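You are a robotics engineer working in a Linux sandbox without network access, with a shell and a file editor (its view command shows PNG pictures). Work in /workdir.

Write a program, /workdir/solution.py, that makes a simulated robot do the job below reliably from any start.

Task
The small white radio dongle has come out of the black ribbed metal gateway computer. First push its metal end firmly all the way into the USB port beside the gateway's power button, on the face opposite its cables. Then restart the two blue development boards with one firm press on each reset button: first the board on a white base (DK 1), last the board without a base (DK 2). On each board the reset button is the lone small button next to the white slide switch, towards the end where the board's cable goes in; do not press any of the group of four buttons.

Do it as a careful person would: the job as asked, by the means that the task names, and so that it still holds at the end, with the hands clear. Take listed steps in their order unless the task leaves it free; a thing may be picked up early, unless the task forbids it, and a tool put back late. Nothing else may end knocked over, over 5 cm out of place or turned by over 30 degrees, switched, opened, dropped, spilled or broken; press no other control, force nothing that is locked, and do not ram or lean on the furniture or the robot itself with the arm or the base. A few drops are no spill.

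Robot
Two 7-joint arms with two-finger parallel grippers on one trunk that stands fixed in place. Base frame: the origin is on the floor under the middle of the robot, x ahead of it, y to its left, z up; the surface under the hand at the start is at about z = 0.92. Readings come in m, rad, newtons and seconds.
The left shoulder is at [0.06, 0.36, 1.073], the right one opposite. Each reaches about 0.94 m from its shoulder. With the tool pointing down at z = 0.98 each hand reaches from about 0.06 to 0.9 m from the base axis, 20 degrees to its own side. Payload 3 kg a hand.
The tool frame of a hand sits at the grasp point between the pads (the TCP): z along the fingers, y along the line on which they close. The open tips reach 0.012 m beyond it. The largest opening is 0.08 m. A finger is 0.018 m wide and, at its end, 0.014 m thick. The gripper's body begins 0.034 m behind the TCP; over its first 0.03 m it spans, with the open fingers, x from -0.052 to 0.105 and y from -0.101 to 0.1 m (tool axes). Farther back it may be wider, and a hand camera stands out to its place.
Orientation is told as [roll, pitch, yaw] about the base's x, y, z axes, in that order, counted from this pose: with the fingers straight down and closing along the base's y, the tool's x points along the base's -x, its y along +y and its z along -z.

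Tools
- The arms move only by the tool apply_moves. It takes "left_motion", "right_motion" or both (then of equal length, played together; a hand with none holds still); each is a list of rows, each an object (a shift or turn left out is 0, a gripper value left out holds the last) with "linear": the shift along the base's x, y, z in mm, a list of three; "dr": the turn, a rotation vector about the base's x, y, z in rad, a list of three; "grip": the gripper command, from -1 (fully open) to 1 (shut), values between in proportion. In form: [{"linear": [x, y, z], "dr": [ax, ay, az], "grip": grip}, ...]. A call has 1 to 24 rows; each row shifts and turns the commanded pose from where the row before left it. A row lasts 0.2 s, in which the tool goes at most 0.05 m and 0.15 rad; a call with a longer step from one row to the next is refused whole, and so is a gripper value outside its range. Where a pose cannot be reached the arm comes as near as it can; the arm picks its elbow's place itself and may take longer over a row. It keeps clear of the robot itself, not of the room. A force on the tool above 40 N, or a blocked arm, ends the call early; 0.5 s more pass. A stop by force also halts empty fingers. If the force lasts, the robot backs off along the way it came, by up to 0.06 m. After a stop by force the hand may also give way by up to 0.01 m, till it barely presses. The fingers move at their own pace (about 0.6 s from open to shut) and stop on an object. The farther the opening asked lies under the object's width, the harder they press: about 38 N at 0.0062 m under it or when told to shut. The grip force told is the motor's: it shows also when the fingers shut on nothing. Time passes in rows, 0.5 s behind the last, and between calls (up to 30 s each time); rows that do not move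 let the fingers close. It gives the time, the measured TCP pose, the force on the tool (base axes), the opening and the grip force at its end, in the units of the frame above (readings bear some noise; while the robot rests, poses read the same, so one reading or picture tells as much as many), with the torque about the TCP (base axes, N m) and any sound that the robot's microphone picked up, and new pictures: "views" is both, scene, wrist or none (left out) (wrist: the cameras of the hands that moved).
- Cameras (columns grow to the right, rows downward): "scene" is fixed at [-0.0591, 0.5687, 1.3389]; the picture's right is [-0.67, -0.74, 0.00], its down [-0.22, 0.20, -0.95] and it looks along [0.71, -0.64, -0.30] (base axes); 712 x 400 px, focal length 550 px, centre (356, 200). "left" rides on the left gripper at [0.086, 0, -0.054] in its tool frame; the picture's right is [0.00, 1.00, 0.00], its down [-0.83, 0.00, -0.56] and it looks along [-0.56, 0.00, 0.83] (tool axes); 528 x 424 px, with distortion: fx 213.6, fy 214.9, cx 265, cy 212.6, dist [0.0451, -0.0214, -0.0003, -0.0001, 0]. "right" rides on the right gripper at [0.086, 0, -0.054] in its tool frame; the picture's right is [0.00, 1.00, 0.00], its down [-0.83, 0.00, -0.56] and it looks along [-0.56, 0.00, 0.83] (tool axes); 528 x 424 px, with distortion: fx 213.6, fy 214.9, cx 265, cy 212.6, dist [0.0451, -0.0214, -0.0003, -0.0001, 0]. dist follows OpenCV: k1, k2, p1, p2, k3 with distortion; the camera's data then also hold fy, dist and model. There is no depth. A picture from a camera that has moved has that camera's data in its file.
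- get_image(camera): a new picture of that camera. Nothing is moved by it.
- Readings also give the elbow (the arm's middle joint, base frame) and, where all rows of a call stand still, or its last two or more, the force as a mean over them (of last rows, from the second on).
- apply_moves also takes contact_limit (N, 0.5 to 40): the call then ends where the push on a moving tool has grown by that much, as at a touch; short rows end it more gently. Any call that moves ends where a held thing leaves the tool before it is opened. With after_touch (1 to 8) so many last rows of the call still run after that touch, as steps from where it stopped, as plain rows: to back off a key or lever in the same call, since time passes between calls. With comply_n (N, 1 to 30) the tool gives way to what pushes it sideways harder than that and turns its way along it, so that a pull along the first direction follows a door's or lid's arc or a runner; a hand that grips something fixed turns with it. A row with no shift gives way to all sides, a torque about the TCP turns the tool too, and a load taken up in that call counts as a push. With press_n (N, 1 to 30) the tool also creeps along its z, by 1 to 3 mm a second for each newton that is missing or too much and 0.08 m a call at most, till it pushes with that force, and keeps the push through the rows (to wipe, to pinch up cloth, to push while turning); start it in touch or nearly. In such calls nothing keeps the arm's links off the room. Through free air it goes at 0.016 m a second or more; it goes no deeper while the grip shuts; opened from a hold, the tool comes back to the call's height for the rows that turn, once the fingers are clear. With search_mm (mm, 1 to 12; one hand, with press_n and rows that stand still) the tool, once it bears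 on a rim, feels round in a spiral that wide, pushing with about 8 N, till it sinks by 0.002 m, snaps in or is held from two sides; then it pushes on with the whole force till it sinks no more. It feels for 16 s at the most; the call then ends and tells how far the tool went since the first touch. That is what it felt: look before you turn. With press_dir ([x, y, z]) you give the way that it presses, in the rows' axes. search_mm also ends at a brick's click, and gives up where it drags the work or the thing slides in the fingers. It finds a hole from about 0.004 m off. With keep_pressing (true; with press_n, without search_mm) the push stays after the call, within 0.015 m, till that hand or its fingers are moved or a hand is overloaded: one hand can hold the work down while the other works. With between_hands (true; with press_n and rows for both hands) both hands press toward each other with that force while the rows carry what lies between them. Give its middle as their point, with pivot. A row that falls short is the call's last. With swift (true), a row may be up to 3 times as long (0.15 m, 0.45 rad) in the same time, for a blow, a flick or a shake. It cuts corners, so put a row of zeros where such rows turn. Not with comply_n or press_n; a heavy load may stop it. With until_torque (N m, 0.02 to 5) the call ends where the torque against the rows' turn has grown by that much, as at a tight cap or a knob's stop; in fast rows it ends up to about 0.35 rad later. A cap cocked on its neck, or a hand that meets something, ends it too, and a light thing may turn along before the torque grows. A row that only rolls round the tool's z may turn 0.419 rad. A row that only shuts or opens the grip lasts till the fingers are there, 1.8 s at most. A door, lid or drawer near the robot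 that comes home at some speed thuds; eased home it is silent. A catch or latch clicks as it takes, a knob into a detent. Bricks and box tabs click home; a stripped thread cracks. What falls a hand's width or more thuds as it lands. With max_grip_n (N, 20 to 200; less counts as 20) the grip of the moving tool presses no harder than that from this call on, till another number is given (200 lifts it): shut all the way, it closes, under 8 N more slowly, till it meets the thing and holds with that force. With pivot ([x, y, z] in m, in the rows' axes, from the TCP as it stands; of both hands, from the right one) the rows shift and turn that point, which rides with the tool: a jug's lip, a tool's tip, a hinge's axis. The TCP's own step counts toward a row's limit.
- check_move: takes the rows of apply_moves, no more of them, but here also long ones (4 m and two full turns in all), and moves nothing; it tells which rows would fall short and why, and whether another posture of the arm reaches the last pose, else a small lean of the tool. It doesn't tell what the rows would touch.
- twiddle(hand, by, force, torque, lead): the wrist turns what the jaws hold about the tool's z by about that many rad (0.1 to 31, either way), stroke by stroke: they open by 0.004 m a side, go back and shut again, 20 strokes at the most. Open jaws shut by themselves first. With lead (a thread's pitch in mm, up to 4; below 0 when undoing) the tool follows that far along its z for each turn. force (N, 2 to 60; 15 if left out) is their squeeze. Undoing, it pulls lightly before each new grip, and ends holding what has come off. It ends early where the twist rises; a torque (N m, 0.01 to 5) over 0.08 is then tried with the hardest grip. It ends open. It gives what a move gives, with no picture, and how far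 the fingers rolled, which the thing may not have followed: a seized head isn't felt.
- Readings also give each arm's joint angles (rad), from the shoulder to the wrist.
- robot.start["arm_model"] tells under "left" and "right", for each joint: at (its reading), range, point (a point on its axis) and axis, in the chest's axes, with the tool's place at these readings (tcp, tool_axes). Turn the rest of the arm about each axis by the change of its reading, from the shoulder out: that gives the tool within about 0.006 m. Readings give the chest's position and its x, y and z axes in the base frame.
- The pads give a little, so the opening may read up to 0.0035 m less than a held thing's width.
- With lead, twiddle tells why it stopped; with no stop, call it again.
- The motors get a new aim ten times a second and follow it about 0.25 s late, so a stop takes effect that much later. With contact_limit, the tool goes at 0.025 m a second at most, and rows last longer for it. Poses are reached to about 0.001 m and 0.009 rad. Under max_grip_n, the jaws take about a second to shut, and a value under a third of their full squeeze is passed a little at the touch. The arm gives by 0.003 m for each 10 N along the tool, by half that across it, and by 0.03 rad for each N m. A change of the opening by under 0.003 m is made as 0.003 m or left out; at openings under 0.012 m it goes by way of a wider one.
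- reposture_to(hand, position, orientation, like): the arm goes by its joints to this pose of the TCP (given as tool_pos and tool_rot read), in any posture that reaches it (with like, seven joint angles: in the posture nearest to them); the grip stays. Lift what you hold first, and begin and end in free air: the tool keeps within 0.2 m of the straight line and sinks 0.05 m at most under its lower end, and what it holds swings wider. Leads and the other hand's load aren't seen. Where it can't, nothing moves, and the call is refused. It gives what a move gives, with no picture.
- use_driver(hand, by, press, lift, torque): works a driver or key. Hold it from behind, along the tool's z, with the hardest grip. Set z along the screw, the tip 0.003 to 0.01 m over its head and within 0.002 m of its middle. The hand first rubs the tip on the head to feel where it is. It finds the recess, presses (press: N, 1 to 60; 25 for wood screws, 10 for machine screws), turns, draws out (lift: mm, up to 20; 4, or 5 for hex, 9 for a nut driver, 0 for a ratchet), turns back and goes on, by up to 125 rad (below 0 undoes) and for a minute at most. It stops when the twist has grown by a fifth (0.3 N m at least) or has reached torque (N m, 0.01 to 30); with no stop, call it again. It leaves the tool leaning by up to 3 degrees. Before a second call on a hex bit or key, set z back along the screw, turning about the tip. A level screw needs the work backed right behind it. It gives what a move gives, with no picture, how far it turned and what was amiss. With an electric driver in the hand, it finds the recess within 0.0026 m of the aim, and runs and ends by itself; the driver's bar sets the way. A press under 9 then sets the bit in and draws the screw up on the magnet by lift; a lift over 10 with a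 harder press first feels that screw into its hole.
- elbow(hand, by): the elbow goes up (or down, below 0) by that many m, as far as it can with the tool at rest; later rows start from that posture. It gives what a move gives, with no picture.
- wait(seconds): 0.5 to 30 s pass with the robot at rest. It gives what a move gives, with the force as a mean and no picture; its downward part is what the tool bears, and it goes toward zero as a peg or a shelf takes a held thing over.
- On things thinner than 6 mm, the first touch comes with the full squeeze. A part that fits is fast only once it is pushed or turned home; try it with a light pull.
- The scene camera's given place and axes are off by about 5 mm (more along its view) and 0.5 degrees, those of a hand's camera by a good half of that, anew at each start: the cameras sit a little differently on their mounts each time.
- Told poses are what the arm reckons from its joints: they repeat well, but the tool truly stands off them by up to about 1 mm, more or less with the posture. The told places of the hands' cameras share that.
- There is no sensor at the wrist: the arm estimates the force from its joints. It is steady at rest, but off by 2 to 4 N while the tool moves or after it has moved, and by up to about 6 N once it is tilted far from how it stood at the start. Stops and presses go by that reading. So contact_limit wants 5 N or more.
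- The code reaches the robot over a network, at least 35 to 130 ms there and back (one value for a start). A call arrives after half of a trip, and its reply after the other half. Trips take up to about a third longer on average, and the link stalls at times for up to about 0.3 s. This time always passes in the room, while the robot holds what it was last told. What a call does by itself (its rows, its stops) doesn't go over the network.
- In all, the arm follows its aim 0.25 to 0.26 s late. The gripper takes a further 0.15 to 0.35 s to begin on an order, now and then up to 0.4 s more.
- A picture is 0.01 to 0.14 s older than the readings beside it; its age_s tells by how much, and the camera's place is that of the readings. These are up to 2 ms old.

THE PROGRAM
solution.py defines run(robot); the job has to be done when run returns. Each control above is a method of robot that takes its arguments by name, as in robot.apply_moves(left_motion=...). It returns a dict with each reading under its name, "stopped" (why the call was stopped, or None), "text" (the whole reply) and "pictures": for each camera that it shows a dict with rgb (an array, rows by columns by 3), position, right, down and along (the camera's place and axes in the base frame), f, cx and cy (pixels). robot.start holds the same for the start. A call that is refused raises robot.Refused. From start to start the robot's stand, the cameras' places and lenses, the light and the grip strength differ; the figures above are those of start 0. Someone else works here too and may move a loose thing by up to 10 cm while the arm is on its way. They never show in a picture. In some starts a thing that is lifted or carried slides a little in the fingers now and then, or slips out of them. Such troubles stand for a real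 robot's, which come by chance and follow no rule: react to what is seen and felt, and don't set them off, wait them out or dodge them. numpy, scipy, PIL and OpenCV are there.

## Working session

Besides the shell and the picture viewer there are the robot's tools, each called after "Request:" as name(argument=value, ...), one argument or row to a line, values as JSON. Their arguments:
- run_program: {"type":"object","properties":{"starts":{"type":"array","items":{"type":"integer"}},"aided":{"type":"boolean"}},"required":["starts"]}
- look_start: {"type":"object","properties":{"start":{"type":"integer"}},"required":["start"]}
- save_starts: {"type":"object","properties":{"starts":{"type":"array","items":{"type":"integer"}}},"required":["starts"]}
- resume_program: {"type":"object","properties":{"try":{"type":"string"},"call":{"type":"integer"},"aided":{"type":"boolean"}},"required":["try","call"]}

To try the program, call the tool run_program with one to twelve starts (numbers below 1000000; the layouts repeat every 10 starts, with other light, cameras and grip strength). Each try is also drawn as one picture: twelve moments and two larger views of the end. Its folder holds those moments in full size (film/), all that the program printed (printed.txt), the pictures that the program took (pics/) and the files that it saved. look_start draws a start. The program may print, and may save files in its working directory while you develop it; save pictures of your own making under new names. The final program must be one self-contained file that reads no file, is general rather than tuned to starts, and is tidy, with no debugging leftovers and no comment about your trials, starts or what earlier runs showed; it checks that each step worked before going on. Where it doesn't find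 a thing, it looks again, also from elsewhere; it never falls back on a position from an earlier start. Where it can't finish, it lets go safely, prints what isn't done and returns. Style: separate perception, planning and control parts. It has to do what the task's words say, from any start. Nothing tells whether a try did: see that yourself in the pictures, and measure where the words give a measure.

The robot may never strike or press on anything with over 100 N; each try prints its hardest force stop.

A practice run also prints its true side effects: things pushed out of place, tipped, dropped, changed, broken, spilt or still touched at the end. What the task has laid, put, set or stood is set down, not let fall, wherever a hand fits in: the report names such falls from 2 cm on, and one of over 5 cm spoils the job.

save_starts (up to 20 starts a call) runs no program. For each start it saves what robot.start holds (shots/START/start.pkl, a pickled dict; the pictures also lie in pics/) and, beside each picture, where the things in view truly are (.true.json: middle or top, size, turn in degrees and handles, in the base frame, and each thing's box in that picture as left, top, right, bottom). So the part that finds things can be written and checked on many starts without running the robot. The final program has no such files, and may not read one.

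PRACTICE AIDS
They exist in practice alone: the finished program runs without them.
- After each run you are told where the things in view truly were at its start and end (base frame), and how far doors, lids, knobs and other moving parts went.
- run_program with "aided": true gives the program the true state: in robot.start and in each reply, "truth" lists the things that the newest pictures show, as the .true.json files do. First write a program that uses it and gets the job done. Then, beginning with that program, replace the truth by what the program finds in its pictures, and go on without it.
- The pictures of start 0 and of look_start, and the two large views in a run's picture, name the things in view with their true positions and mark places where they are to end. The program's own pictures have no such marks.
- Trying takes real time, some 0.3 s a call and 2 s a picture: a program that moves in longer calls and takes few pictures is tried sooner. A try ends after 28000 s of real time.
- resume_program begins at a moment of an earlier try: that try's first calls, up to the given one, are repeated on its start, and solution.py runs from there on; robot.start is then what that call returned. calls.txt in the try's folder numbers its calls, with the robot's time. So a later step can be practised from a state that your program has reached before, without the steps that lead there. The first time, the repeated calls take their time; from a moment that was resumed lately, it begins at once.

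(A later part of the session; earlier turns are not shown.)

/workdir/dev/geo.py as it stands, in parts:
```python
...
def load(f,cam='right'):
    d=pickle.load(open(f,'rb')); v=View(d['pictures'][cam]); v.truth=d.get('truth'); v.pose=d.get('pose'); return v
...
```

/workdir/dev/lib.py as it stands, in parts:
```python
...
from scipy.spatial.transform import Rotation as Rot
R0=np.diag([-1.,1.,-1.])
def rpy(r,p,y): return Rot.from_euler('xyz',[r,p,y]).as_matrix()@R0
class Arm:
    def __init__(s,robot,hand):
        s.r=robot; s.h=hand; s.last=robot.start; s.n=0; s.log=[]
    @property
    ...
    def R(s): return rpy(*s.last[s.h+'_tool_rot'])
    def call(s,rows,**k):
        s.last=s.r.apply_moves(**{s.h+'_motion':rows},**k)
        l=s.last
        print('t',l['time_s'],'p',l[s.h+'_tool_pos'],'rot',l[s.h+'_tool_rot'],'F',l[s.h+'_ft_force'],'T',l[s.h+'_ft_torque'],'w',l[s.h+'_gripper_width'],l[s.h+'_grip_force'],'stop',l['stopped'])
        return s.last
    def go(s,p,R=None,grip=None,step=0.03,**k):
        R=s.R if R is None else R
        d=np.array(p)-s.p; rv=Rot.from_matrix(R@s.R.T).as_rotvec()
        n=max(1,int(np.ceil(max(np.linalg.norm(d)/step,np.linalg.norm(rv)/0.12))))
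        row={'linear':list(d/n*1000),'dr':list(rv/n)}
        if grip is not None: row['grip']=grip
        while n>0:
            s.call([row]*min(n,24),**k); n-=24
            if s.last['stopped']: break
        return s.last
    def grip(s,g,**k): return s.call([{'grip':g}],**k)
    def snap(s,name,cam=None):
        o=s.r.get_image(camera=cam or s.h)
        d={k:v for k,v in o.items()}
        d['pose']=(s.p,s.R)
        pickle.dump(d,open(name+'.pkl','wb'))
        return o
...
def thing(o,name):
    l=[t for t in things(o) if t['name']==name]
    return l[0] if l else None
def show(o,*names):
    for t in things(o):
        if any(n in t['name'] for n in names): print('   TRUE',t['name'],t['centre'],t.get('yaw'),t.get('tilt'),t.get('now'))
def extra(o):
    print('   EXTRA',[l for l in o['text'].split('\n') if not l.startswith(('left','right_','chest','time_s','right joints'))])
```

View /workdir/v1.png

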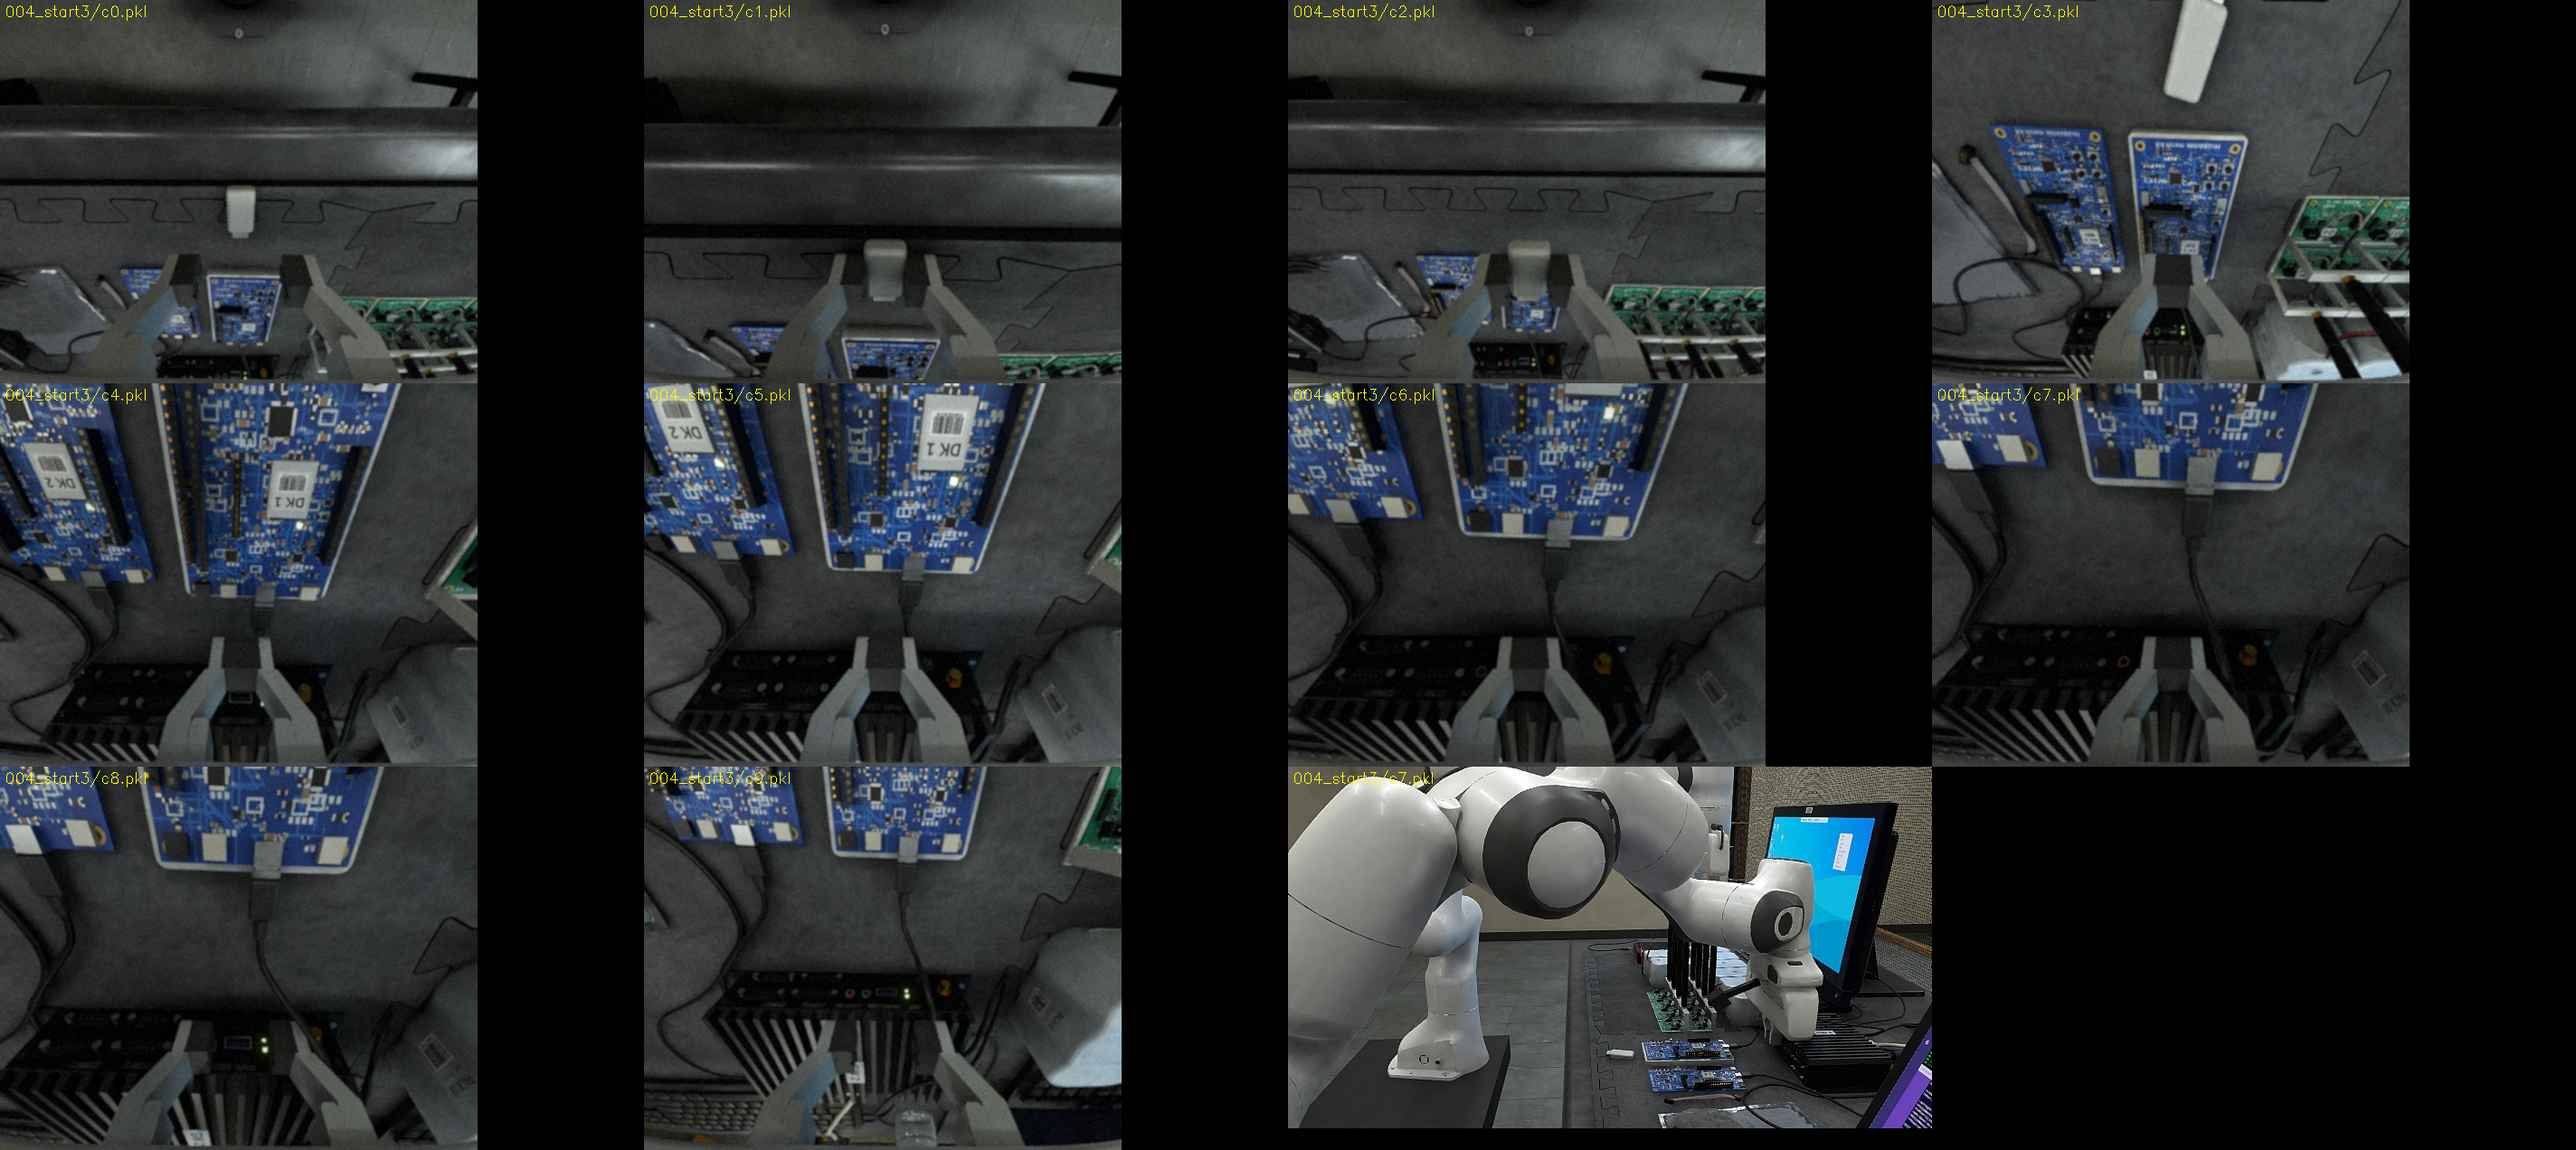

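```bash
cd /workdir; python3 - <<'EOF'
s=open('dev/lib.py').read()
s=s.replace("s.n=0; s.log=[]","s.n=0; s.log=[]; s.cp=s.p; s.cR=s.R")
s=s.replace("""        l=s.last
""","""        l=s.last
        if l['stopped'] or 'press_n' in k or 'comply_n' in k: s.cp=s.p; s.cR=s.R if 'measured' in (l['stopped'] or '') else s.cR
        else:
            for r in rows:
                s.cp=s.cp+np.array(r.get('linear',[0,0,0]))/1000; s.cR=Rot.from_rotvec(r.get('dr',[0,0,0])).as_matrix()@s.cR
""")
s=s.replace("R=s.R if R is None else R","R=s.cR if R is None else R").replace("d=np.array(p)-s.p; rv=Rot.from_matrix(R@s.R.T)","d=np.array(p)-s.cp; rv=Rot.from_matrix(R@s.cR.T)")
s=s.replace("'stop',l['stopped'])","'stop',(l['stopped'] or '')[:60])")
open('dev/lib.py','w').write(s)
EOF
cat dev/lib.py > solution.py; cat >> solution.py <<'EOF'
def run(robot):
    a=Arm(robot,'right')
    o=np.array(thing(robot.start,'radio dongle')['centre'])-[0.431,0.05,0.924]; o[2]=0
    a.go(o+[0.47,-0.05,1.2],rpy(0,0,0))
    a.go(o+[0.428,0.05,0.98],rpy(0,0,0),grip=0)
    d=thing(a.snap('c0'),'radio dongle'); print(d)
    c=np.array(d['centre'])
    if np.linalg.norm(c-o-[0.431,0.05,0.924])>0.005: print('moved'); return
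    a.go([c[0]-0.003,c[1],0.933],rpy(0,0,0))
    a.grip(1); extra(a.last)
    show(a.snap('c1'),'dongle')
    g=a.p; Rg=a.cR
    a.go(g+[0,0,0.03])
    port=o+[0.711,0.044,0.9445]
    tip=np.array([0.0255+0.003,0,0.9245-g[2]])
    a.go(port-tip+[-0.02,0,0.01],Rg)
    if a.last['right_gripper_width']<0.01: return
    a.go(port-tip+[-0.005,0,0.0],Rg); show(a.snap('c5'),'dongle')
    for i in range(12):
        a.call([{'linear':[1.5,0,0]},{},{}]); extra(a.last)
        show(robot.get_image(camera='right'),'dongle','gateway computer')
    a.snap('c7')
    a.snap('s7','scene')
    a.grip(0.3); show(a.snap('c8'),'dongle','gateway')
    a.go(a.p+[-0.005,0,0.04]); show(a.snap('c9'),'dongle','gateway','board plug','board cable')
EOF
```

```text
(no output)
```

Request:
run_program(
  starts=[0,1],
  aided=true,
)

```text
start 0: the program ran to its end; ended at 29 s after 40 calls; force stops 0; side effects: none; picture: runs/005_start0/film.png
truly, at the start (base frame, m): radio dongle middle [0.431, 0.05, 0.924], turned -90.0 degrees; gateway front port middle [0.712, 0.044, 0.944], turned -90.0 degrees; antenna middle [0.593, 0.27, 1.052], turned -90.0 degrees; antenna middle [0.593, 0.321, 1.052], turned -90.0 degrees; antenna middle [0.592, 0.218, 1.053], turned -90.0 degrees; antenna middle [0.643, 0.269, 1.052], turned -90.0 degrees; antenna middle [0.644, 0.321, 1.053], turned -90.0 degrees; pack 02 battery plug middle [0.572, 0.428, 1.032], turned -179.0 degrees; antenna middle [0.592, 0.167, 1.052], turned -90.0 degrees; antenna middle [0.643, 0.218, 1.052], turned -90.0 degrees; battery lead middle [0.564, 0.418, 0.997]; antenna middle [0.642, 0.166, 1.053], turned -90.0 degrees; laptop lid middle [0.736, -0.425, 1.07], turned to 113.5 degrees (shut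 0.0, open 135.0); laptop escape key middle [0.636, -0.255, 0.948], slid to -0.0 (shut 0.0, open 0.002); sensor node middle [0.573, 0.27, 0.94], turned -90.0 degrees; sensor node middle [0.574, 0.321, 0.94], turned -90.0 degrees
truly, at the end (base frame, m): radio dongle middle [0.695, 0.048, 0.93], turned -79.0 degrees; gateway front port middle [0.715, 0.046, 0.944], turned -91.0 degrees; left board reset button middle [0.577, 0.079, 0.934], slid to -0.0 (shut 0.0, open 0.001); board plug middle [0.667, 0.058, 0.932], turned 90.0 degrees; gateway power button middle [0.715, 0.072, 0.932], slid to -0.0 (shut 0.0, open 0.002); gateway computer middle [0.771, 0.017, 0.943], turned -91.0 degrees; board plug middle [0.648, -0.028, 0.925], turned 89.0 degrees; board cable middle [0.781, 0.084, 0.955]; development board middle [0.585, 0.054, 0.929], turned -90.0 degrees; antenna middle [0.642, 0.166, 1.053], turned -90.0 degrees; sensor node middle [0.623, 0.166, 0.94], turned -90.0 degrees; battery pack middle [0.732, 0.185, 0.949], turned -90.0 degrees; development board middle [0.568, -0.03, 0.926], turned -91.0 degrees; antenna middle [0.592, 0.167, 1.052], turned -90.0 degrees; ribbon cable connector middle [0.614, -0.082, 0.923], turned -65.0 degrees; battery lead middle [0.673, 0.213, 0.964]
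truly, parts that move: laptop lid turns from 0 (shut) to 135 (open) degrees: 113.5 at the start, 113.5 to 113.5 on the way, 113.5 at the end; laptop escape key slides from 0 (shut) to 2 (open) mm: -0 at the start, -0 to -0 on the way, -0 at the end; left board second button slides from 0 (shut) to 1 (open) mm: -0 at the start, -0 to -0 on the way, -0 at the end; left board send button slides from 0 (shut) to 1 (open) mm: -0 at the start, -0 to -0 on the way, -0 at the end; left board switch slides from 0 (shut) to 5 (open) mm: 5 at the start, 5 to 5 on the way, 5 at the end; left board reset button slides from 0 (shut) to 1 (open) mm: -0 at the start, -0 to -0 on the way, -0 at the end; gateway power button slides from 0 (shut) to 2 (open) mm: -0 at the start, -0 to -0 on the way, -0 at the end
0.19, 0.18, -0.01] w 0.0181 38.3 stop 
   EXTRA []
   TRUE radio dongle [0.689, 0.045, 0.944] -90.0 90 None
   TRUE gateway computer [0.768, 0.016, 0.943] -90.0 0 None
t 19.7 p [0.687, 0.0444, 0.9531] rot [-0.002, 0.0, 0.002] F [-1.7, -0.1, -0.5] T [0.0, 0.01, -0.02] w 0.0181 38.2 stop 
   EXTRA []
   TRUE radio dongle [0.69, 0.045, 0.944] -90.0 90 None
   TRUE gateway computer [0.768, 0.016, 0.943] -90.0 0 None
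t 21.0 p [0.6874, 0.0446, 0.953] rot [-0.004, 0.002, 0.0] F [-5.3, -2.2, -0.1] T [0.04, 0.11, -0.1] w 0.0181 37.8 stop 
   EXTRA []
   TRUE radio dongle [0.691, 0.045, 0.944] -90.0 90 None
   TRUE gateway computer [0.768, 0.016, 0.943] -90.0 0 None
t 22.2 p [0.6879, 0.0449, 0.9529] rot [-0.004, 0.004, 0.0] F [-8.3, -3.0, -0.1] T [0.02, 0.03, -0.12] w 0.0181 38.2 stop 
   EXTRA []
   TRUE radio dongle [0.691, 0.045, 0.944] -90.0 90 None
   TRUE gateway computer [0.769, 0.016, 0.943] -90.0 0 None
t 23.4 p [0.6888, 0.0455, 0.9528] rot [-0.002, 0.004, 0.002] F [-9.4, -2.8, -0.2] T [0.09, 0.06, -0.02] w 0.0181 38.0 stop 
   EXTRA []
   TRUE radio dongle [0.692, 0.046, 0.944] -90.0 90 None
   TRUE gateway computer [0.769, 0.017, 0.943] -91.0 0 None
t 24.7 p [0.6898, 0.0457, 0.953] rot [-0.002, 0.005, 0.002] F [-9.7, -1.2, 0.0] T [-0.15, 0.05, 0.0] w 0.0181 37.8 stop 
   EXTRA []
   TRUE radio dongle [0.693, 0.046, 0.944] -90.0 90 None
   TRUE gateway computer [0.77, 0.017, 0.943] -91.0 0 None
t 25.9 p [0.6907, 0.0462, 0.9527] rot [-0.002, 0.005, 0.002] F [-8.9, -1.4, -0.3] T [-0.03, 0.16, -0.04] w 0.0181 37.6 stop 
   EXTRA []
   TRUE radio dongle [0.694, 0.046, 0.944] -90.0 90 None
   TRUE gateway computer [0.771, 0.017, 0.943] -91.0 0 None
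t 27.5 p [0.6904, 0.0461, 0.9527] rot [-0.002, 0.005, 0.002] F [0.1, -1.1, 0.1] T [-0.12, 0.07, 0.0] w 0.0281 0.1 stop 
   TRUE radio dongle [0.695, 0.048, 0.93] -79.0 90 None
   TRUE gateway front port [0.715, 0.046, 0.944] -91.0 90 None
   TRUE gateway computer [0.771, 0.017, 0.943] -91.0 0 None
t 28.5 p [0.6854, 0.0467, 0.9933] rot [0.004, 0.0, 0.001] F [0.4, 1.3, -0.2] T [-0.19, 0.06, -0.2] w 0.0281 0.1 stop 
   TRUE radio dongle [0.695, 0.048, 0.93] -79.0 90 None
   TRUE gateway front port [0.715, 0.046, 0.944] -91.0 90 None
   TRUE board plug [0.667, 0.058, 0.932] 90.0 90 None
   TRUE gateway power button [0.715, 0.072, 0.932] None None -0.0
   TRUE gateway computer [0.771, 0.017, 0.943] -91.0 0 None
   TRUE board plug [0.648, -0.028, 0.925] 89.0 90 None
   TRUE board cable [0.781, 0.084, 0.955] None None None

start 1: the program ran to its end; ended at 32 s after 40 calls; force stops 0; side effects: none; picture: runs/005_start1/film.png
truly, at the start (base frame, m): radio dongle middle [0.331, -0.05, 0.924], turned -90.0 degrees; gateway front port middle [0.612, -0.056, 0.944], turned -90.0 degrees; antenna middle [0.543, 0.169, 1.052], turned -90.0 degrees; antenna middle [0.543, 0.118, 1.052], turned -90.0 degrees; antenna middle [0.544, 0.221, 1.053], turned -90.0 degrees; antenna middle [0.542, 0.066, 1.053], turned -90.0 degrees; antenna middle [0.493, 0.17, 1.052], turned -90.0 degrees; antenna middle [0.492, 0.118, 1.053], turned -90.0 degrees; antenna middle [0.493, 0.221, 1.052], turned -90.0 degrees; antenna middle [0.492, 0.067, 1.052], turned -90.0 degrees; battery lead middle [0.573, 0.113, 0.964]; laptop escape key middle [0.536, -0.355, 0.948], slid to -0.0 (shut 0.0, open 0.002); battery lead middle [0.579, 0.16, 0.958]; laptop lid middle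 [0.636, -0.525, 1.07], turned to 113.5 degrees (shut 0.0, open 135.0); battery pack middle [0.634, 0.149, 0.949], turned -90.0 degrees; pack 08 battery plug middle [0.569, 0.155, 0.954], turned 172.0 degrees
truly, at the end (base frame, m): radio dongle middle [0.598, -0.055, 0.924], turned -94.0 degrees; gateway front port middle [0.618, -0.055, 0.944], turned -91.0 degrees; board plug middle [0.565, -0.042, 0.932], turned 90.0 degrees; gateway power button middle [0.618, -0.029, 0.932], slid to -0.0 (shut 0.0, open 0.002); board plug middle [0.548, -0.128, 0.925], turned 89.0 degrees; gateway computer middle [0.674, -0.084, 0.943], turned -91.0 degrees; board cable middle [0.682, -0.017, 0.954]; development board middle [0.482, -0.046, 0.929], turned -90.0 degrees; antenna middle [0.542, 0.066, 1.053], turned -90.0 degrees; sensor node middle [0.523, 0.066, 0.94], turned -90.0 degrees; battery pack middle [0.632, 0.085, 0.949], turned -90.0 degrees; development board middle [0.468, -0.13, 0.926], turned -91.0 degrees; antenna middle [0.492, 0.067, 1.052], turned -90.0 degrees; ribbon cable connector middle [0.514, -0.182, 0.923], turned -65.0 degrees; battery lead middle [0.573, 0.113, 0.964]; uplink plug middle [0.753, -0.09, 0.948], turned 89.0 degrees
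truly, parts that move: laptop escape key slides from 0 (shut) to 2 (open) mm: -0 at the start, -0 to -0 on the way, -0 at the end; laptop lid turns from 0 (shut) to 135 (open) degrees: 113.5 at the start, 113.5 to 113.5 on the way, 113.5 at the end; left board fourth button slides from 0 (shut) to 1 (open) mm: -0 at the start, -0 to -0 on the way, -0 at the end; left board third button slides from 0 (shut) to 1 (open) mm: -0 at the start, -0 to -0 on the way, -0 at the end; left board switch slides from 0 (shut) to 5 (open) mm: 5 at the start, 5 to 5 on the way, 5 at the end; left board second button slides from 0 (shut) to 1 (open) mm: -0 at the start, -0 to -0 on the way, -0 at the end; left board send button slides from 0 (shut) to 1 (open) mm: -0 at the start, -0 to -0 on the way, -0 at the end; gateway power button slides from 0 (shut) to 2 (open) mm: -0 at the start, -0 to -0 on the way, -0 at the end
1] w 0.018 40.1 stop 
   EXTRA []
   TRUE radio dongle [0.59, -0.057, 0.945] -90.0 90 None
   TRUE gateway computer [0.668, -0.084, 0.943] -90.0 0 None
t 21.2 p [0.586, -0.0562, 0.9536] rot [-0.001, 0.004, 0.0] F [-7.3, -0.1, -3.1] T [-0.13, -0.17, -0.01] w 0.018 39.6 stop 
   EXTRA []
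   TRUE radio dongle [0.59, -0.056, 0.945] -90.0 90 None
   TRUE gateway computer [0.668, -0.084, 0.943] -90.0 0 None
t 22.6 p [0.5869, -0.0561, 0.9534] rot [0.0, 0.004, 0.002] F [-7.4, -1.1, -2.9] T [0.1, 0.01, 0.03] w 0.018 40.0 stop 
   EXTRA []
   TRUE radio dongle [0.591, -0.056, 0.945] -90.0 90 None
   TRUE gateway computer [0.669, -0.084, 0.943] -90.0 0 None
t 24.0 p [0.5875, -0.0556, 0.9535] rot [0.0, 0.004, 0.002] F [-7.1, -1.7, -2.0] T [0.2, 0.01, -0.01] w 0.018 40.2 stop 
   EXTRA []
   TRUE radio dongle [0.592, -0.056, 0.945] -90.0 90 None
   TRUE gateway computer [0.669, -0.084, 0.943] -90.0 0 None
t 25.4 p [0.5897, -0.0553, 0.9537] rot [0.0, 0.005, 0.002] F [-8.1, 0.6, -0.2] T [0.1, -0.02, 0.04] w 0.018 40.0 stop 
   EXTRA []
   TRUE radio dongle [0.594, -0.055, 0.945] -90.0 90 None
   TRUE gateway computer [0.671, -0.084, 0.943] -91.0 0 None
t 26.8 p [0.5905, -0.055, 0.9534] rot [0.0, 0.005, 0.002] F [-9.0, 1.3, -1.8] T [0.04, -0.07, 0.05] w 0.018 40.0 stop 
   EXTRA []
   TRUE radio dongle [0.595, -0.055, 0.945] -90.0 90 None
   TRUE gateway computer [0.672, -0.084, 0.943] -91.0 0 None
t 28.1 p [0.5926, -0.0547, 0.9535] rot [0.0, 0.005, 0.002] F [-7.0, 2.2, -2.5] T [-0.04, 0.02, 0.12] w 0.018 40.0 stop 
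   EXTRA []
   TRUE radio dongle [0.597, -0.055, 0.945] -90.0 90 None
   TRUE gateway computer [0.674, -0.084, 0.943] -91.0 0 None
t 30.7 p [0.5924, -0.0545, 0.9536] rot [0.0, 0.005, 0.002] F [-0.4, 0.5, -0.4] T [-0.08, -0.06, 0.11] w 0.0281 0.1 stop 
   TRUE radio dongle [0.598, -0.055, 0.924] -94.0 90 None
   TRUE gateway front port [0.618, -0.055, 0.944] -91.0 90 None
   TRUE gateway computer [0.674, -0.084, 0.943] -91.0 0 None
t 31.8 p [0.587, -0.0548, 0.9937] rot [0.0, 0.004, 0.002] F [-0.7, -1.6, -3.4] T [0.22, -0.26, -0.03] w 0.0281 0.1 stop 
   TRUE radio dongle [0.598, -0.055, 0.924] -94.0 90 None
   TRUE gateway front port [0.618, -0.055, 0.944] -91.0 90 None
   TRUE board plug [0.565, -0.042, 0.932] 90.0 90 None
   TRUE gateway power button [0.618, -0.029, 0.932] None None -0.0
   TRUE board plug [0.548, -0.128, 0.925] 89.0 90 None
   TRUE gateway computer [0.674, -0.084, 0.943] -91.0 0 None
   TRUE board cable [0.682, -0.017, 0.954] None None None
```

```bash
cd /workdir; cat runs/005_start0/printed.txt | grep -v 'EXTRA \[\]'; head -40 runs/005_start1/printed.txt | grep -v 'EXTRA \[\]'
```

```text
t 2.4 p [0.4706, -0.0496, 1.1995] rot [-0.002, -0.002, 0.0] F [0.3, 0.7, -0.1] T [-0.12, -0.13, 0.1] w 0.0799 0.1 stop 
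t 4.9 p [0.427, 0.0504, 0.98] rot [-0.002, -0.002, 0.002] F [0.7, -0.9, 1.0] T [0.16, -0.05, -0.08] w 0.04 0.1 stop 
{'name': 'radio dongle', 'centre': [0.431, 0.05, 0.924], 'size': [0.019, 0.009, 0.038], 'yaw': -90.0, 'tilt': 90, 'foot_top_z': [0.92, 0.929]}
t 5.9 p [0.4277, 0.0504, 0.933] rot [-0.002, -0.002, 0.002] F [0.5, -0.4, 2.0] T [0.09, 0.08, 0.03] w 0.04 0.0 stop 
t 7.1 p [0.4277, 0.0504, 0.9331] rot [-0.002, -0.002, 0.002] F [0.7, -0.4, 2.0] T [0.08, 0.1, 0.01] w 0.0181 38.2 stop 
   TRUE radio dongle [0.431, 0.05, 0.925] -90.0 90 None
t 8.1 p [0.4274, 0.0513, 0.9632] rot [-0.002, 0.0, 0.002] F [0.6, 0.7, -1.0] T [-0.02, -0.02, -0.03] w 0.0181 37.9 stop 
t 10.3 p [0.6616, 0.0449, 0.9637] rot [-0.002, -0.002, 0.002] F [0.6, -0.3, 0.1] T [0.01, 0.05, 0.04] w 0.0181 38.0 stop 
t 11.1 p [0.6768, 0.0445, 0.9538] rot [0.0, -0.002, 0.002] F [-1.0, -0.9, 0.6] T [0.05, -0.25, 0.05] w 0.0181 37.8 stop 
   TRUE radio dongle [0.68, 0.045, 0.945] -90.0 90 None
t 12.3 p [0.6778, 0.0443, 0.9531] rot [-0.002, -0.002, 0.002] F [-1.0, 0.1, -0.4] T [-0.07, -0.01, 0.06] w 0.0181 38.0 stop 
   TRUE radio dongle [0.681, 0.045, 0.944] -90.0 90 None
   TRUE gateway computer [0.768, 0.016, 0.943] -90.0 0 None
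t 13.5 p [0.68, 0.0444, 0.9533] rot [-0.002, -0.002, 0.002] F [-1.1, -0.6, -0.5] T [0.1, -0.1, 0.05] w 0.0181 38.4 stop 
   TRUE radio dongle [0.683, 0.045, 0.945] -90.0 90 None
   TRUE gateway computer [0.768, 0.016, 0.943] -90.0 0 None
t 14.8 p [0.6812, 0.0448, 0.9534] rot [-0.002, -0.002, 0.002] F [-1.0, -0.4, -0.2] T [0.06, -0.13, 0.12] w 0.0181 38.1 stop 
   TRUE radio dongle [0.684, 0.045, 0.945] -90.0 90 None
   TRUE gateway computer [0.768, 0.016, 0.943] -90.0 0 None
t 16.0 p [0.6825, 0.0448, 0.9533] rot [-0.002, 0.0, 0.002] F [-0.1, 0.7, 0.0] T [-0.12, 0.21, 0.01] w 0.0181 38.1 stop 
   TRUE radio dongle [0.686, 0.045, 0.945] -90.0 90 None
   TRUE gateway computer [0.768, 0.016, 0.943] -90.0 0 None
t 17.3 p [0.6838, 0.0448, 0.9531] rot [-0.002, -0.002, 0.002] F [-1.0, 0.5, -0.3] T [-0.15, 0.14, 0.08] w 0.0181 38.0 stop 
   TRUE radio dongle [0.687, 0.045, 0.945] -90.0 90 None
   TRUE gateway computer [0.768, 0.016, 0.943] -90.0 0 None
t 18.5 p [0.6858, 0.0443, 0.953] rot [-0.002, 0.0, 0.0] F [-0.9, 0.8, -0.8] T [-0.19, 0.18, -0.01] w 0.0181 38.3 stop 
   TRUE radio dongle [0.689, 0.045, 0.944] -90.0 90 None
   TRUE gateway computer [0.768, 0.016, 0.943] -90.0 0 None
t 19.7 p [0.687, 0.0444, 0.9531] rot [-0.002, 0.0, 0.002] F [-1.7, -0.1, -0.5] T [0.0, 0.01, -0.02] w 0.0181 38.2 stop 
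   TRUE radio dongle [0.69, 0.045, 0.944] -90.0 90 None
   TRUE gateway computer [0.768, 0.016, 0.943] -90.0 0 None
t 21.0 p [0.6874, 0.0446, 0.953] rot [-0.004, 0.002, 0.0] F [-5.3, -2.2, -0.1] T [0.04, 0.11, -0.1] w 0.0181 37.8 stop 
   TRUE radio dongle [0.691, 0.045, 0.944] -90.0 90 None
   TRUE gateway computer [0.768, 0.016, 0.943] -90.0 0 None
t 22.2 p [0.6879, 0.0449, 0.9529] rot [-0.004, 0.004, 0.0] F [-8.3, -3.0, -0.1] T [0.02, 0.03, -0.12] w 0.0181 38.2 stop 
   TRUE radio dongle [0.691, 0.045, 0.944] -90.0 90 None
   TRUE gateway computer [0.769, 0.016, 0.943] -90.0 0 None
t 23.4 p [0.6888, 0.0455, 0.9528] rot [-0.002, 0.004, 0.002] F [-9.4, -2.8, -0.2] T [0.09, 0.06, -0.02] w 0.0181 38.0 stop 
   TRUE radio dongle [0.692, 0.046, 0.944] -90.0 90 None
   TRUE gateway computer [0.769, 0.017, 0.943] -91.0 0 None
t 24.7 p [0.6898, 0.0457, 0.953] rot [-0.002, 0.005, 0.002] F [-9.7, -1.2, 0.0] T [-0.15, 0.05, 0.0] w 0.0181 37.8 stop 
   TRUE radio dongle [0.693, 0.046, 0.944] -90.0 90 None
   TRUE gateway computer [0.77, 0.017, 0.943] -91.0 0 None
t 25.9 p [0.6907, 0.0462, 0.9527] rot [-0.002, 0.005, 0.002] F [-8.9, -1.4, -0.3] T [-0.03, 0.16, -0.04] w 0.0181 37.6 stop 
   TRUE radio dongle [0.694, 0.046, 0.944] -90.0 90 None
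   TRUE gateway computer [0.771, 0.017, 0.943] -91.0 0 None
t 27.5 p [0.6904, 0.0461, 0.9527] rot [-0.002, 0.005, 0.002] F [0.1, -1.1, 0.1] T [-0.12, 0.07, 0.0] w 0.0281 0.1 stop 
   TRUE radio dongle [0.695, 0.048, 0.93] -79.0 90 None
   TRUE gateway front port [0.715, 0.046, 0.944] -91.0 90 None
   TRUE gateway computer [0.771, 0.017, 0.943] -91.0 0 None
t 28.5 p [0.6854, 0.0467, 0.9933] rot [0.004, 0.0, 0.001] F [0.4, 1.3, -0.2] T [-0.19, 0.06, -0.2] w 0.0281 0.1 stop 
   TRUE radio dongle [0.695, 0.048, 0.93] -79.0 90 None
   TRUE gateway front port [0.715, 0.046, 0.944] -91.0 90 None
   TRUE board plug [0.667, 0.058, 0.932] 90.0 90 None
   TRUE gateway power button [0.715, 0.072, 0.932] None None -0.0
   TRUE gateway computer [0.771, 0.017, 0.943] -91.0 0 None
   TRUE board plug [0.648, -0.028, 0.925] 89.0 90 None
   TRUE board cable [0.781, 0.084, 0.955] None None None
t 2.4 p [0.3702, -0.1504, 1.2002] rot [-0.002, -0.002, -0.002] F [1.1, 1.4, -0.3] T [0.06, 0.01, 0.04] w 0.08 0.1 stop 
t 4.8 p [0.3274, -0.05, 0.9804] rot [-0.002, -0.002, 0.0] F [1.6, -0.3, 0.6] T [0.06, 0.06, -0.02] w 0.04 0.0 stop 
{'name': 'radio dongle', 'centre': [0.331, -0.05, 0.924], 'size': [0.019, 0.009, 0.038], 'yaw': -90.0, 'tilt': 90, 'foot_top_z': [0.92, 0.929]}
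t 6.0 p [0.3266, -0.0499, 0.9337] rot [0.0, 0.0, 0.0] F [4.1, -0.2, 0.9] T [0.03, 0.34, 0.09] w 0.04 0.2 stop 
t 7.3 p [0.3267, -0.05, 0.9337] rot [0.0, 0.0, 0.0] F [4.2, -0.2, 0.6] T [0.03, 0.34, 0.09] w 0.018 40.0 stop 
   TRUE radio dongle [0.331, -0.05, 0.925] -90.0 90 None
t 8.5 p [0.3259, -0.0508, 0.9646] rot [0.0, 0.0, 0.0] F [2.7, -1.2, -3.0] T [0.1, 0.12, 0.09] w 0.018 39.8 stop 
t 10.7 p [0.5621, -0.0574, 0.9649] rot [0.0, 0.0, 0.0] F [-1.0, -0.1, -1.7] T [0.06, -0.16, 0.03] w 0.018 39.7 stop 
t 11.6 p [0.577, -0.0573, 0.9538] rot [0.0, 0.0, 0.0] F [0.6, 1.6, 1.0] T [-0.08, -0.05, 0.14] w 0.018 40.1 stop 
   TRUE radio dongle [0.581, -0.057, 0.945] -90.0 90 None
t 12.9 p [0.5788, -0.0571, 0.9542] rot [0.0, 0.0, 0.0] F [0.0, 0.4, 0.8] T [0.04, -0.11, 0.1] w 0.018 39.9 stop 
   TRUE radio dongle [0.583, -0.057, 0.945] -90.0 90 None
   TRUE gateway computer [0.668, -0.084, 0.943] -90.0 0 None
t 14.3 p [0.58, -0.0566, 0.9546] rot [0.0, 0.0, 0.0] F [0.6, -0.2, 0.9] T [0.06, -0.07, 0.07] w 0.018 39.7 stop 
   TRUE radio dongle [0.584, -0.057, 0.946] -90.0 90 None
   TRUE gateway computer [0.668, -0.084, 0.943] -90.0 0 None
t 15.7 p [0.5811, -0.0566, 0.9545] rot [0.0, 0.0, 0.0] F [-0.9, -0.2, -0.1] T [0.06, -0.22, 0.05] w 0.018 40.4 stop 
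   TRUE radio dongle [0.585, -0.056, 0.946] -90.0 90 None
   TRUE gateway computer [0.668, -0.084, 0.943] -90.0 0 None
t 17.1 p [0.583, -0.0571, 0.9545] rot [0.0, 0.0, 0.0] F [-0.7, -0.1, -0.3] T [0.03, -0.13, 0.08] w 0.018 40.0 stop 
   TRUE radio dongle [0.587, -0.057, 0.946] -90.0 90 None
   TRUE gateway computer [0.668, -0.084, 0.943] -90.0 0 None
t 18.5 p [0.5843, -0.0568, 0.9534] rot [0.0, 0.002, 0.0] F [-1.2, 0.7, -2.2] T [-0.04, -0.14, 0.04] w 0.018 39.8 stop 
   TRUE radio dongle [0.589, -0.057, 0.945] -90.0 90 None
   TRUE gateway computer [0.668, -0.084, 0.943] -90.0 0 None
t 19.9 p [0.5857, -0.0566, 0.9537] rot [0.0, 0.002, 0.0] F [-3.8, 0.6, -2.1] T [-0.11, -0.23, 0.01] w 0.018 40.1 stop 
   TRUE radio dongle [0.59, -0.057, 0.945] -90.0 90 None
   TRUE gateway computer [0.668, -0.084, 0.943] -90.0 0 None
t 21.2 p [0.586, -0.0562, 0.9536] rot [-0.001, 0.004, 0.0] F [-7.3, -0.1, -3.1] T [-0.13, -0.17, -0.01] w 0.018 39.6 stop 
   TRUE radio dongle [0.59, -0.056, 0.945] -90.0 90 None
   TRUE gateway computer [0.668, -0.084, 0.943] -90.0 0 None
t 22.6 p [0.5869, -0.0561, 0.9534] rot [0.0, 0.004, 0.002] F [-7.4, -1.1, -2.9] T [0.1, 0.01, 0.03] w 0.018 40.0 stop 
```

```bash
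cd /workdir; R=runs/005_start0; python3 - <<'EOF'
import pickle,cv2,numpy as np
ims=[]
for n in ['c1','c5','c7','c8','c9']:
    im=pickle.load(open(f'runs/005_start0/{n}.pkl','rb'))['pictures']['right']['rgb']
    im=(255*(im/255.)**0.6).astype(np.uint8)
    ims.append(cv2.resize(im[170:400,160:380],None,fx=3,fy=3,interpolation=cv2.INTER_CUBIC))
ims.append(ims[0]*0)
cv2.imwrite('v1.png',np.vstack([np.hstack(ims[:3]),np.hstack(ims[3:])])[...,::-1])
EOF
```

```text
(no output)
```

View /workdir/v1.png

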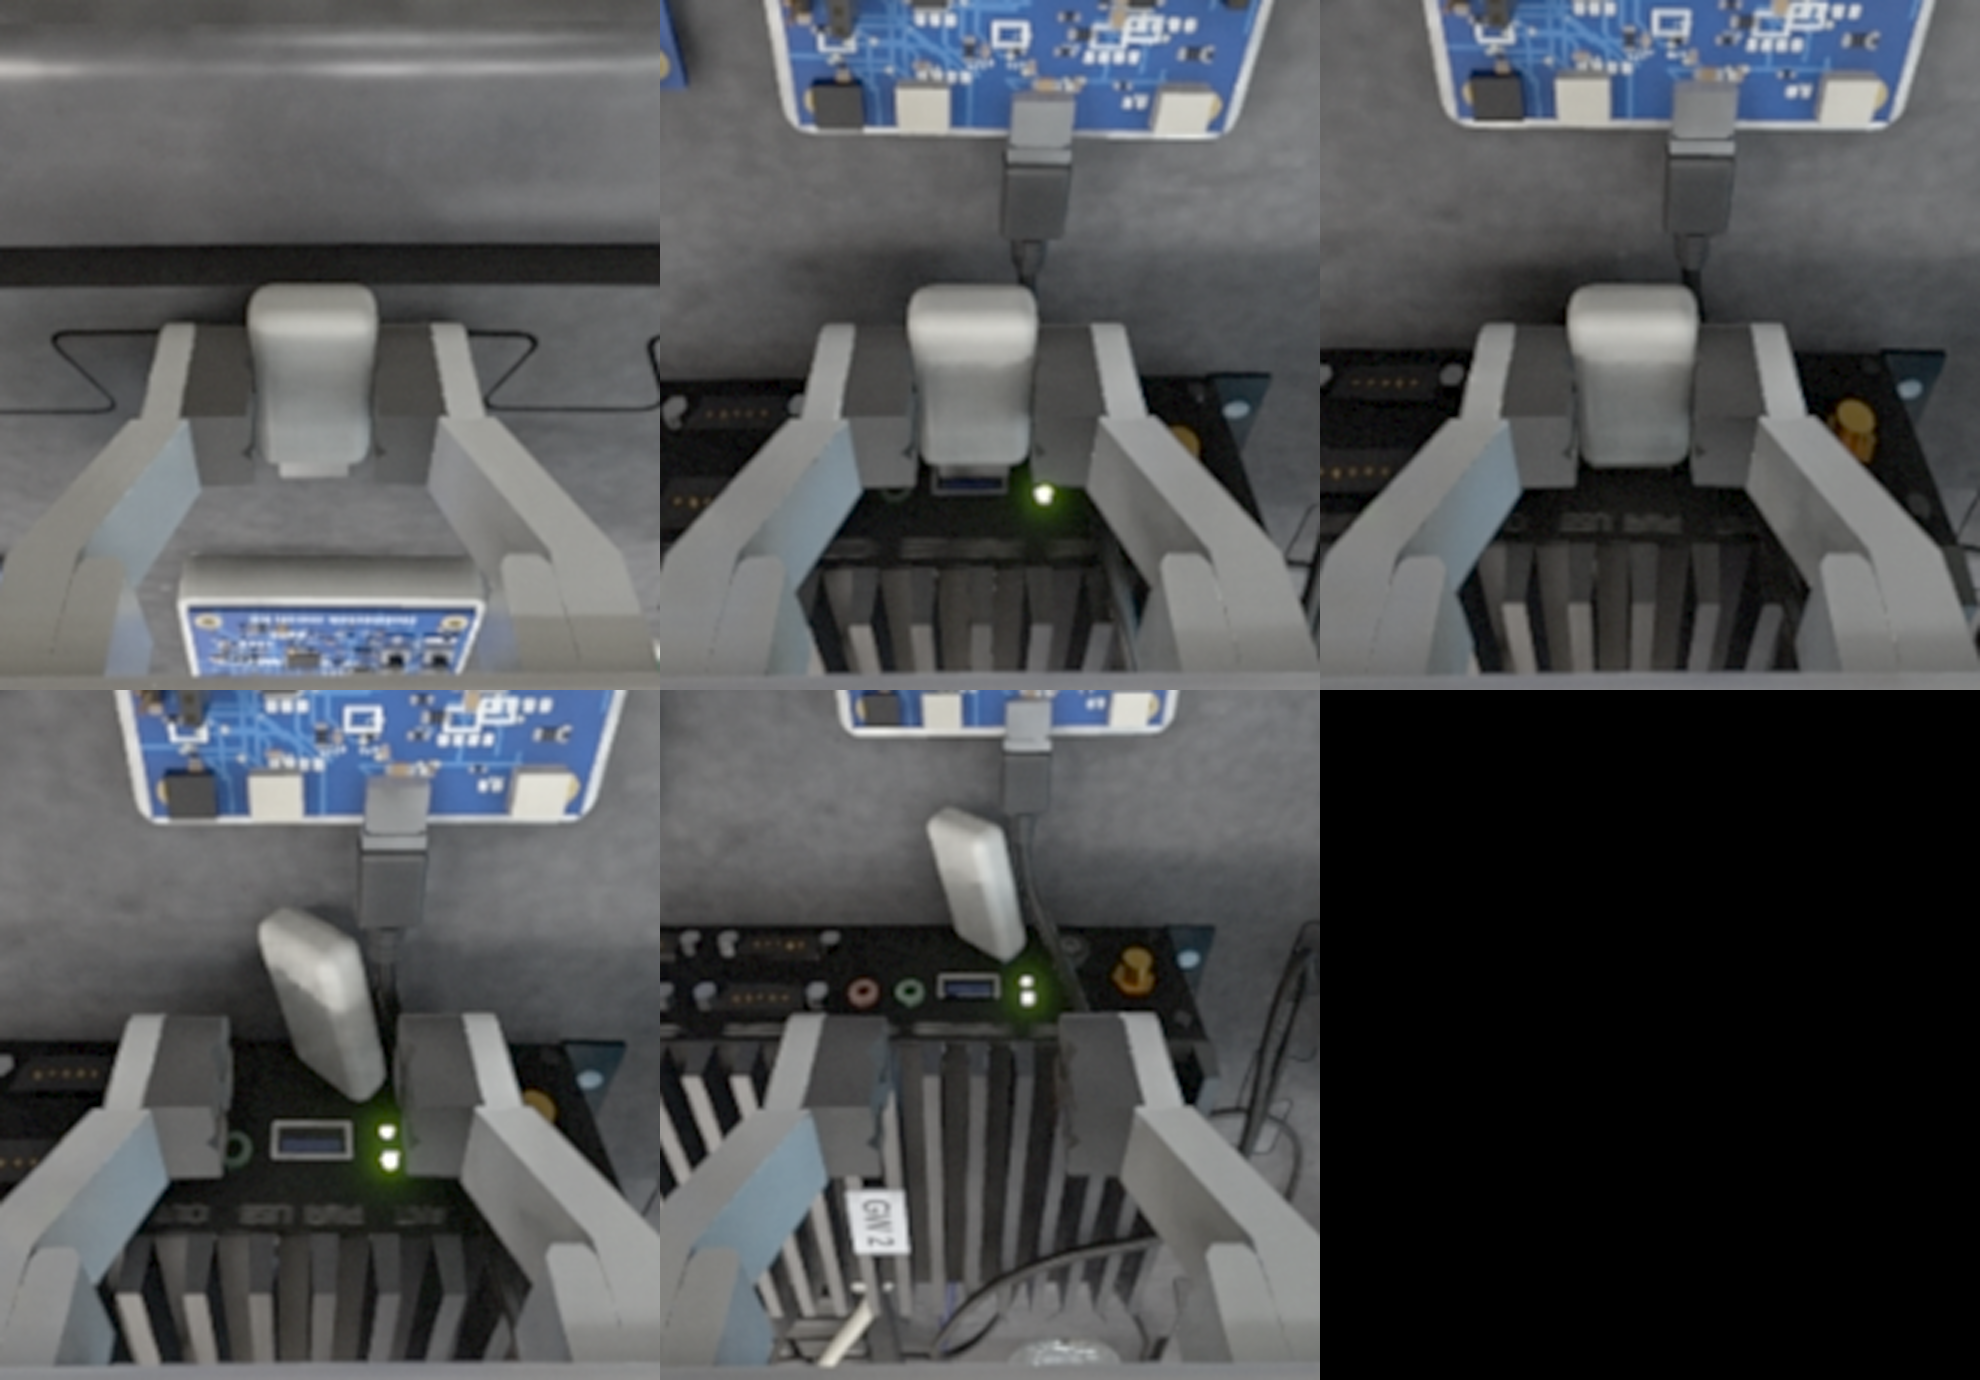

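```bash
cd /workdir; python3 - <<'EOF'
s=open('dev/lib.py').read()
s=s.replace("R0=np.diag","""import builtins
_f=open('log.txt','w')
def print(*a): builtins.print(*a,file=_f,flush=True)
R0=np.diag""",1)
s=s.replace("""    print('   EXTRA',[l for l in o['text'].split('\\n') if not l.startswith(('left','right_','chest','time_s','right joints'))])""","""    e=[l for l in o['text'].split('\\n') if not l.startswith(('left','right_','chest','time_s','right joints'))]
    if e: print('   EXTRA',e)""")
s=s.replace("        return s.last\n    def go","        extra(l)\n        return s.last\n    def go")
s+='''
def fetch(robot,a,back=0.003):
    o=np.array(thing(robot.start,'radio dongle')['centre'])-[0.431,0.05,0.924]; o[2]=0
    a.go(o+[0.47,-0.05,1.2],rpy(0,0,0))
    a.go(o+[0.428,0.05,0.98],rpy(0,0,0),grip=0)
    d=thing(a.snap('c0'),'radio dongle')
    c=np.array(d['centre'])
    if np.linalg.norm(c-o-[0.431,0.05,0.924])>0.005: print('moved',d); return None,None
    a.go([c[0]-back,c[1],0.933],rpy(0,0,0))
    a.grip(1)
    g=a.p
    a.go(g+[0,0,0.03])
    port=o+[0.711,0.044,0.9445]
    home=port-np.array([0.019+back,0,0.9245-g[2]])
    return o,home
'''
open('dev/lib.py','w').write(s)
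EOF
cat dev/lib.py > solution.py; cat >> solution.py <<'EOF'
def run(robot):
    a=Arm(robot,'right')
    o,home=fetch(robot,a,0.010)
    if o is None: return
    a.go(home+[-0.02,0,0.01])
    if a.last['right_gripper_width']<0.01: return
    a.go(home+[-0.010,0,0.0]); show(a.snap('c5'),'dongle','gateway computer','development')
    for v in (10,20,35):
        a.go(a.cp+[0.02,0,0],contact_limit=5,step=0.002); show(robot.get_image(camera='right'),'dongle','gateway computer','development')
        a.go(a.cp+[-(v-6)/1000,0,0])
        a.call([{'linear':[v,0,0]},{},{}]); show(robot.get_image(camera='right'),'dongle','gateway computer','development')
        a.call([{'linear':[-2,0,0]}]*3+[{},{}]); show(robot.get_image(camera='right'),'dongle','gateway computer','development')
        if a.last['right_ft_force'][0]>4: break
    a.snap('c7')
    a.grip(0.3); show(a.snap('c8'),'dongle','gateway')
    a.go(a.p+[-0.005,0,0.04]); show(a.snap('c9'),'dongle','gateway','board plug','board cable')
EOF
```

```text
(no output)
```

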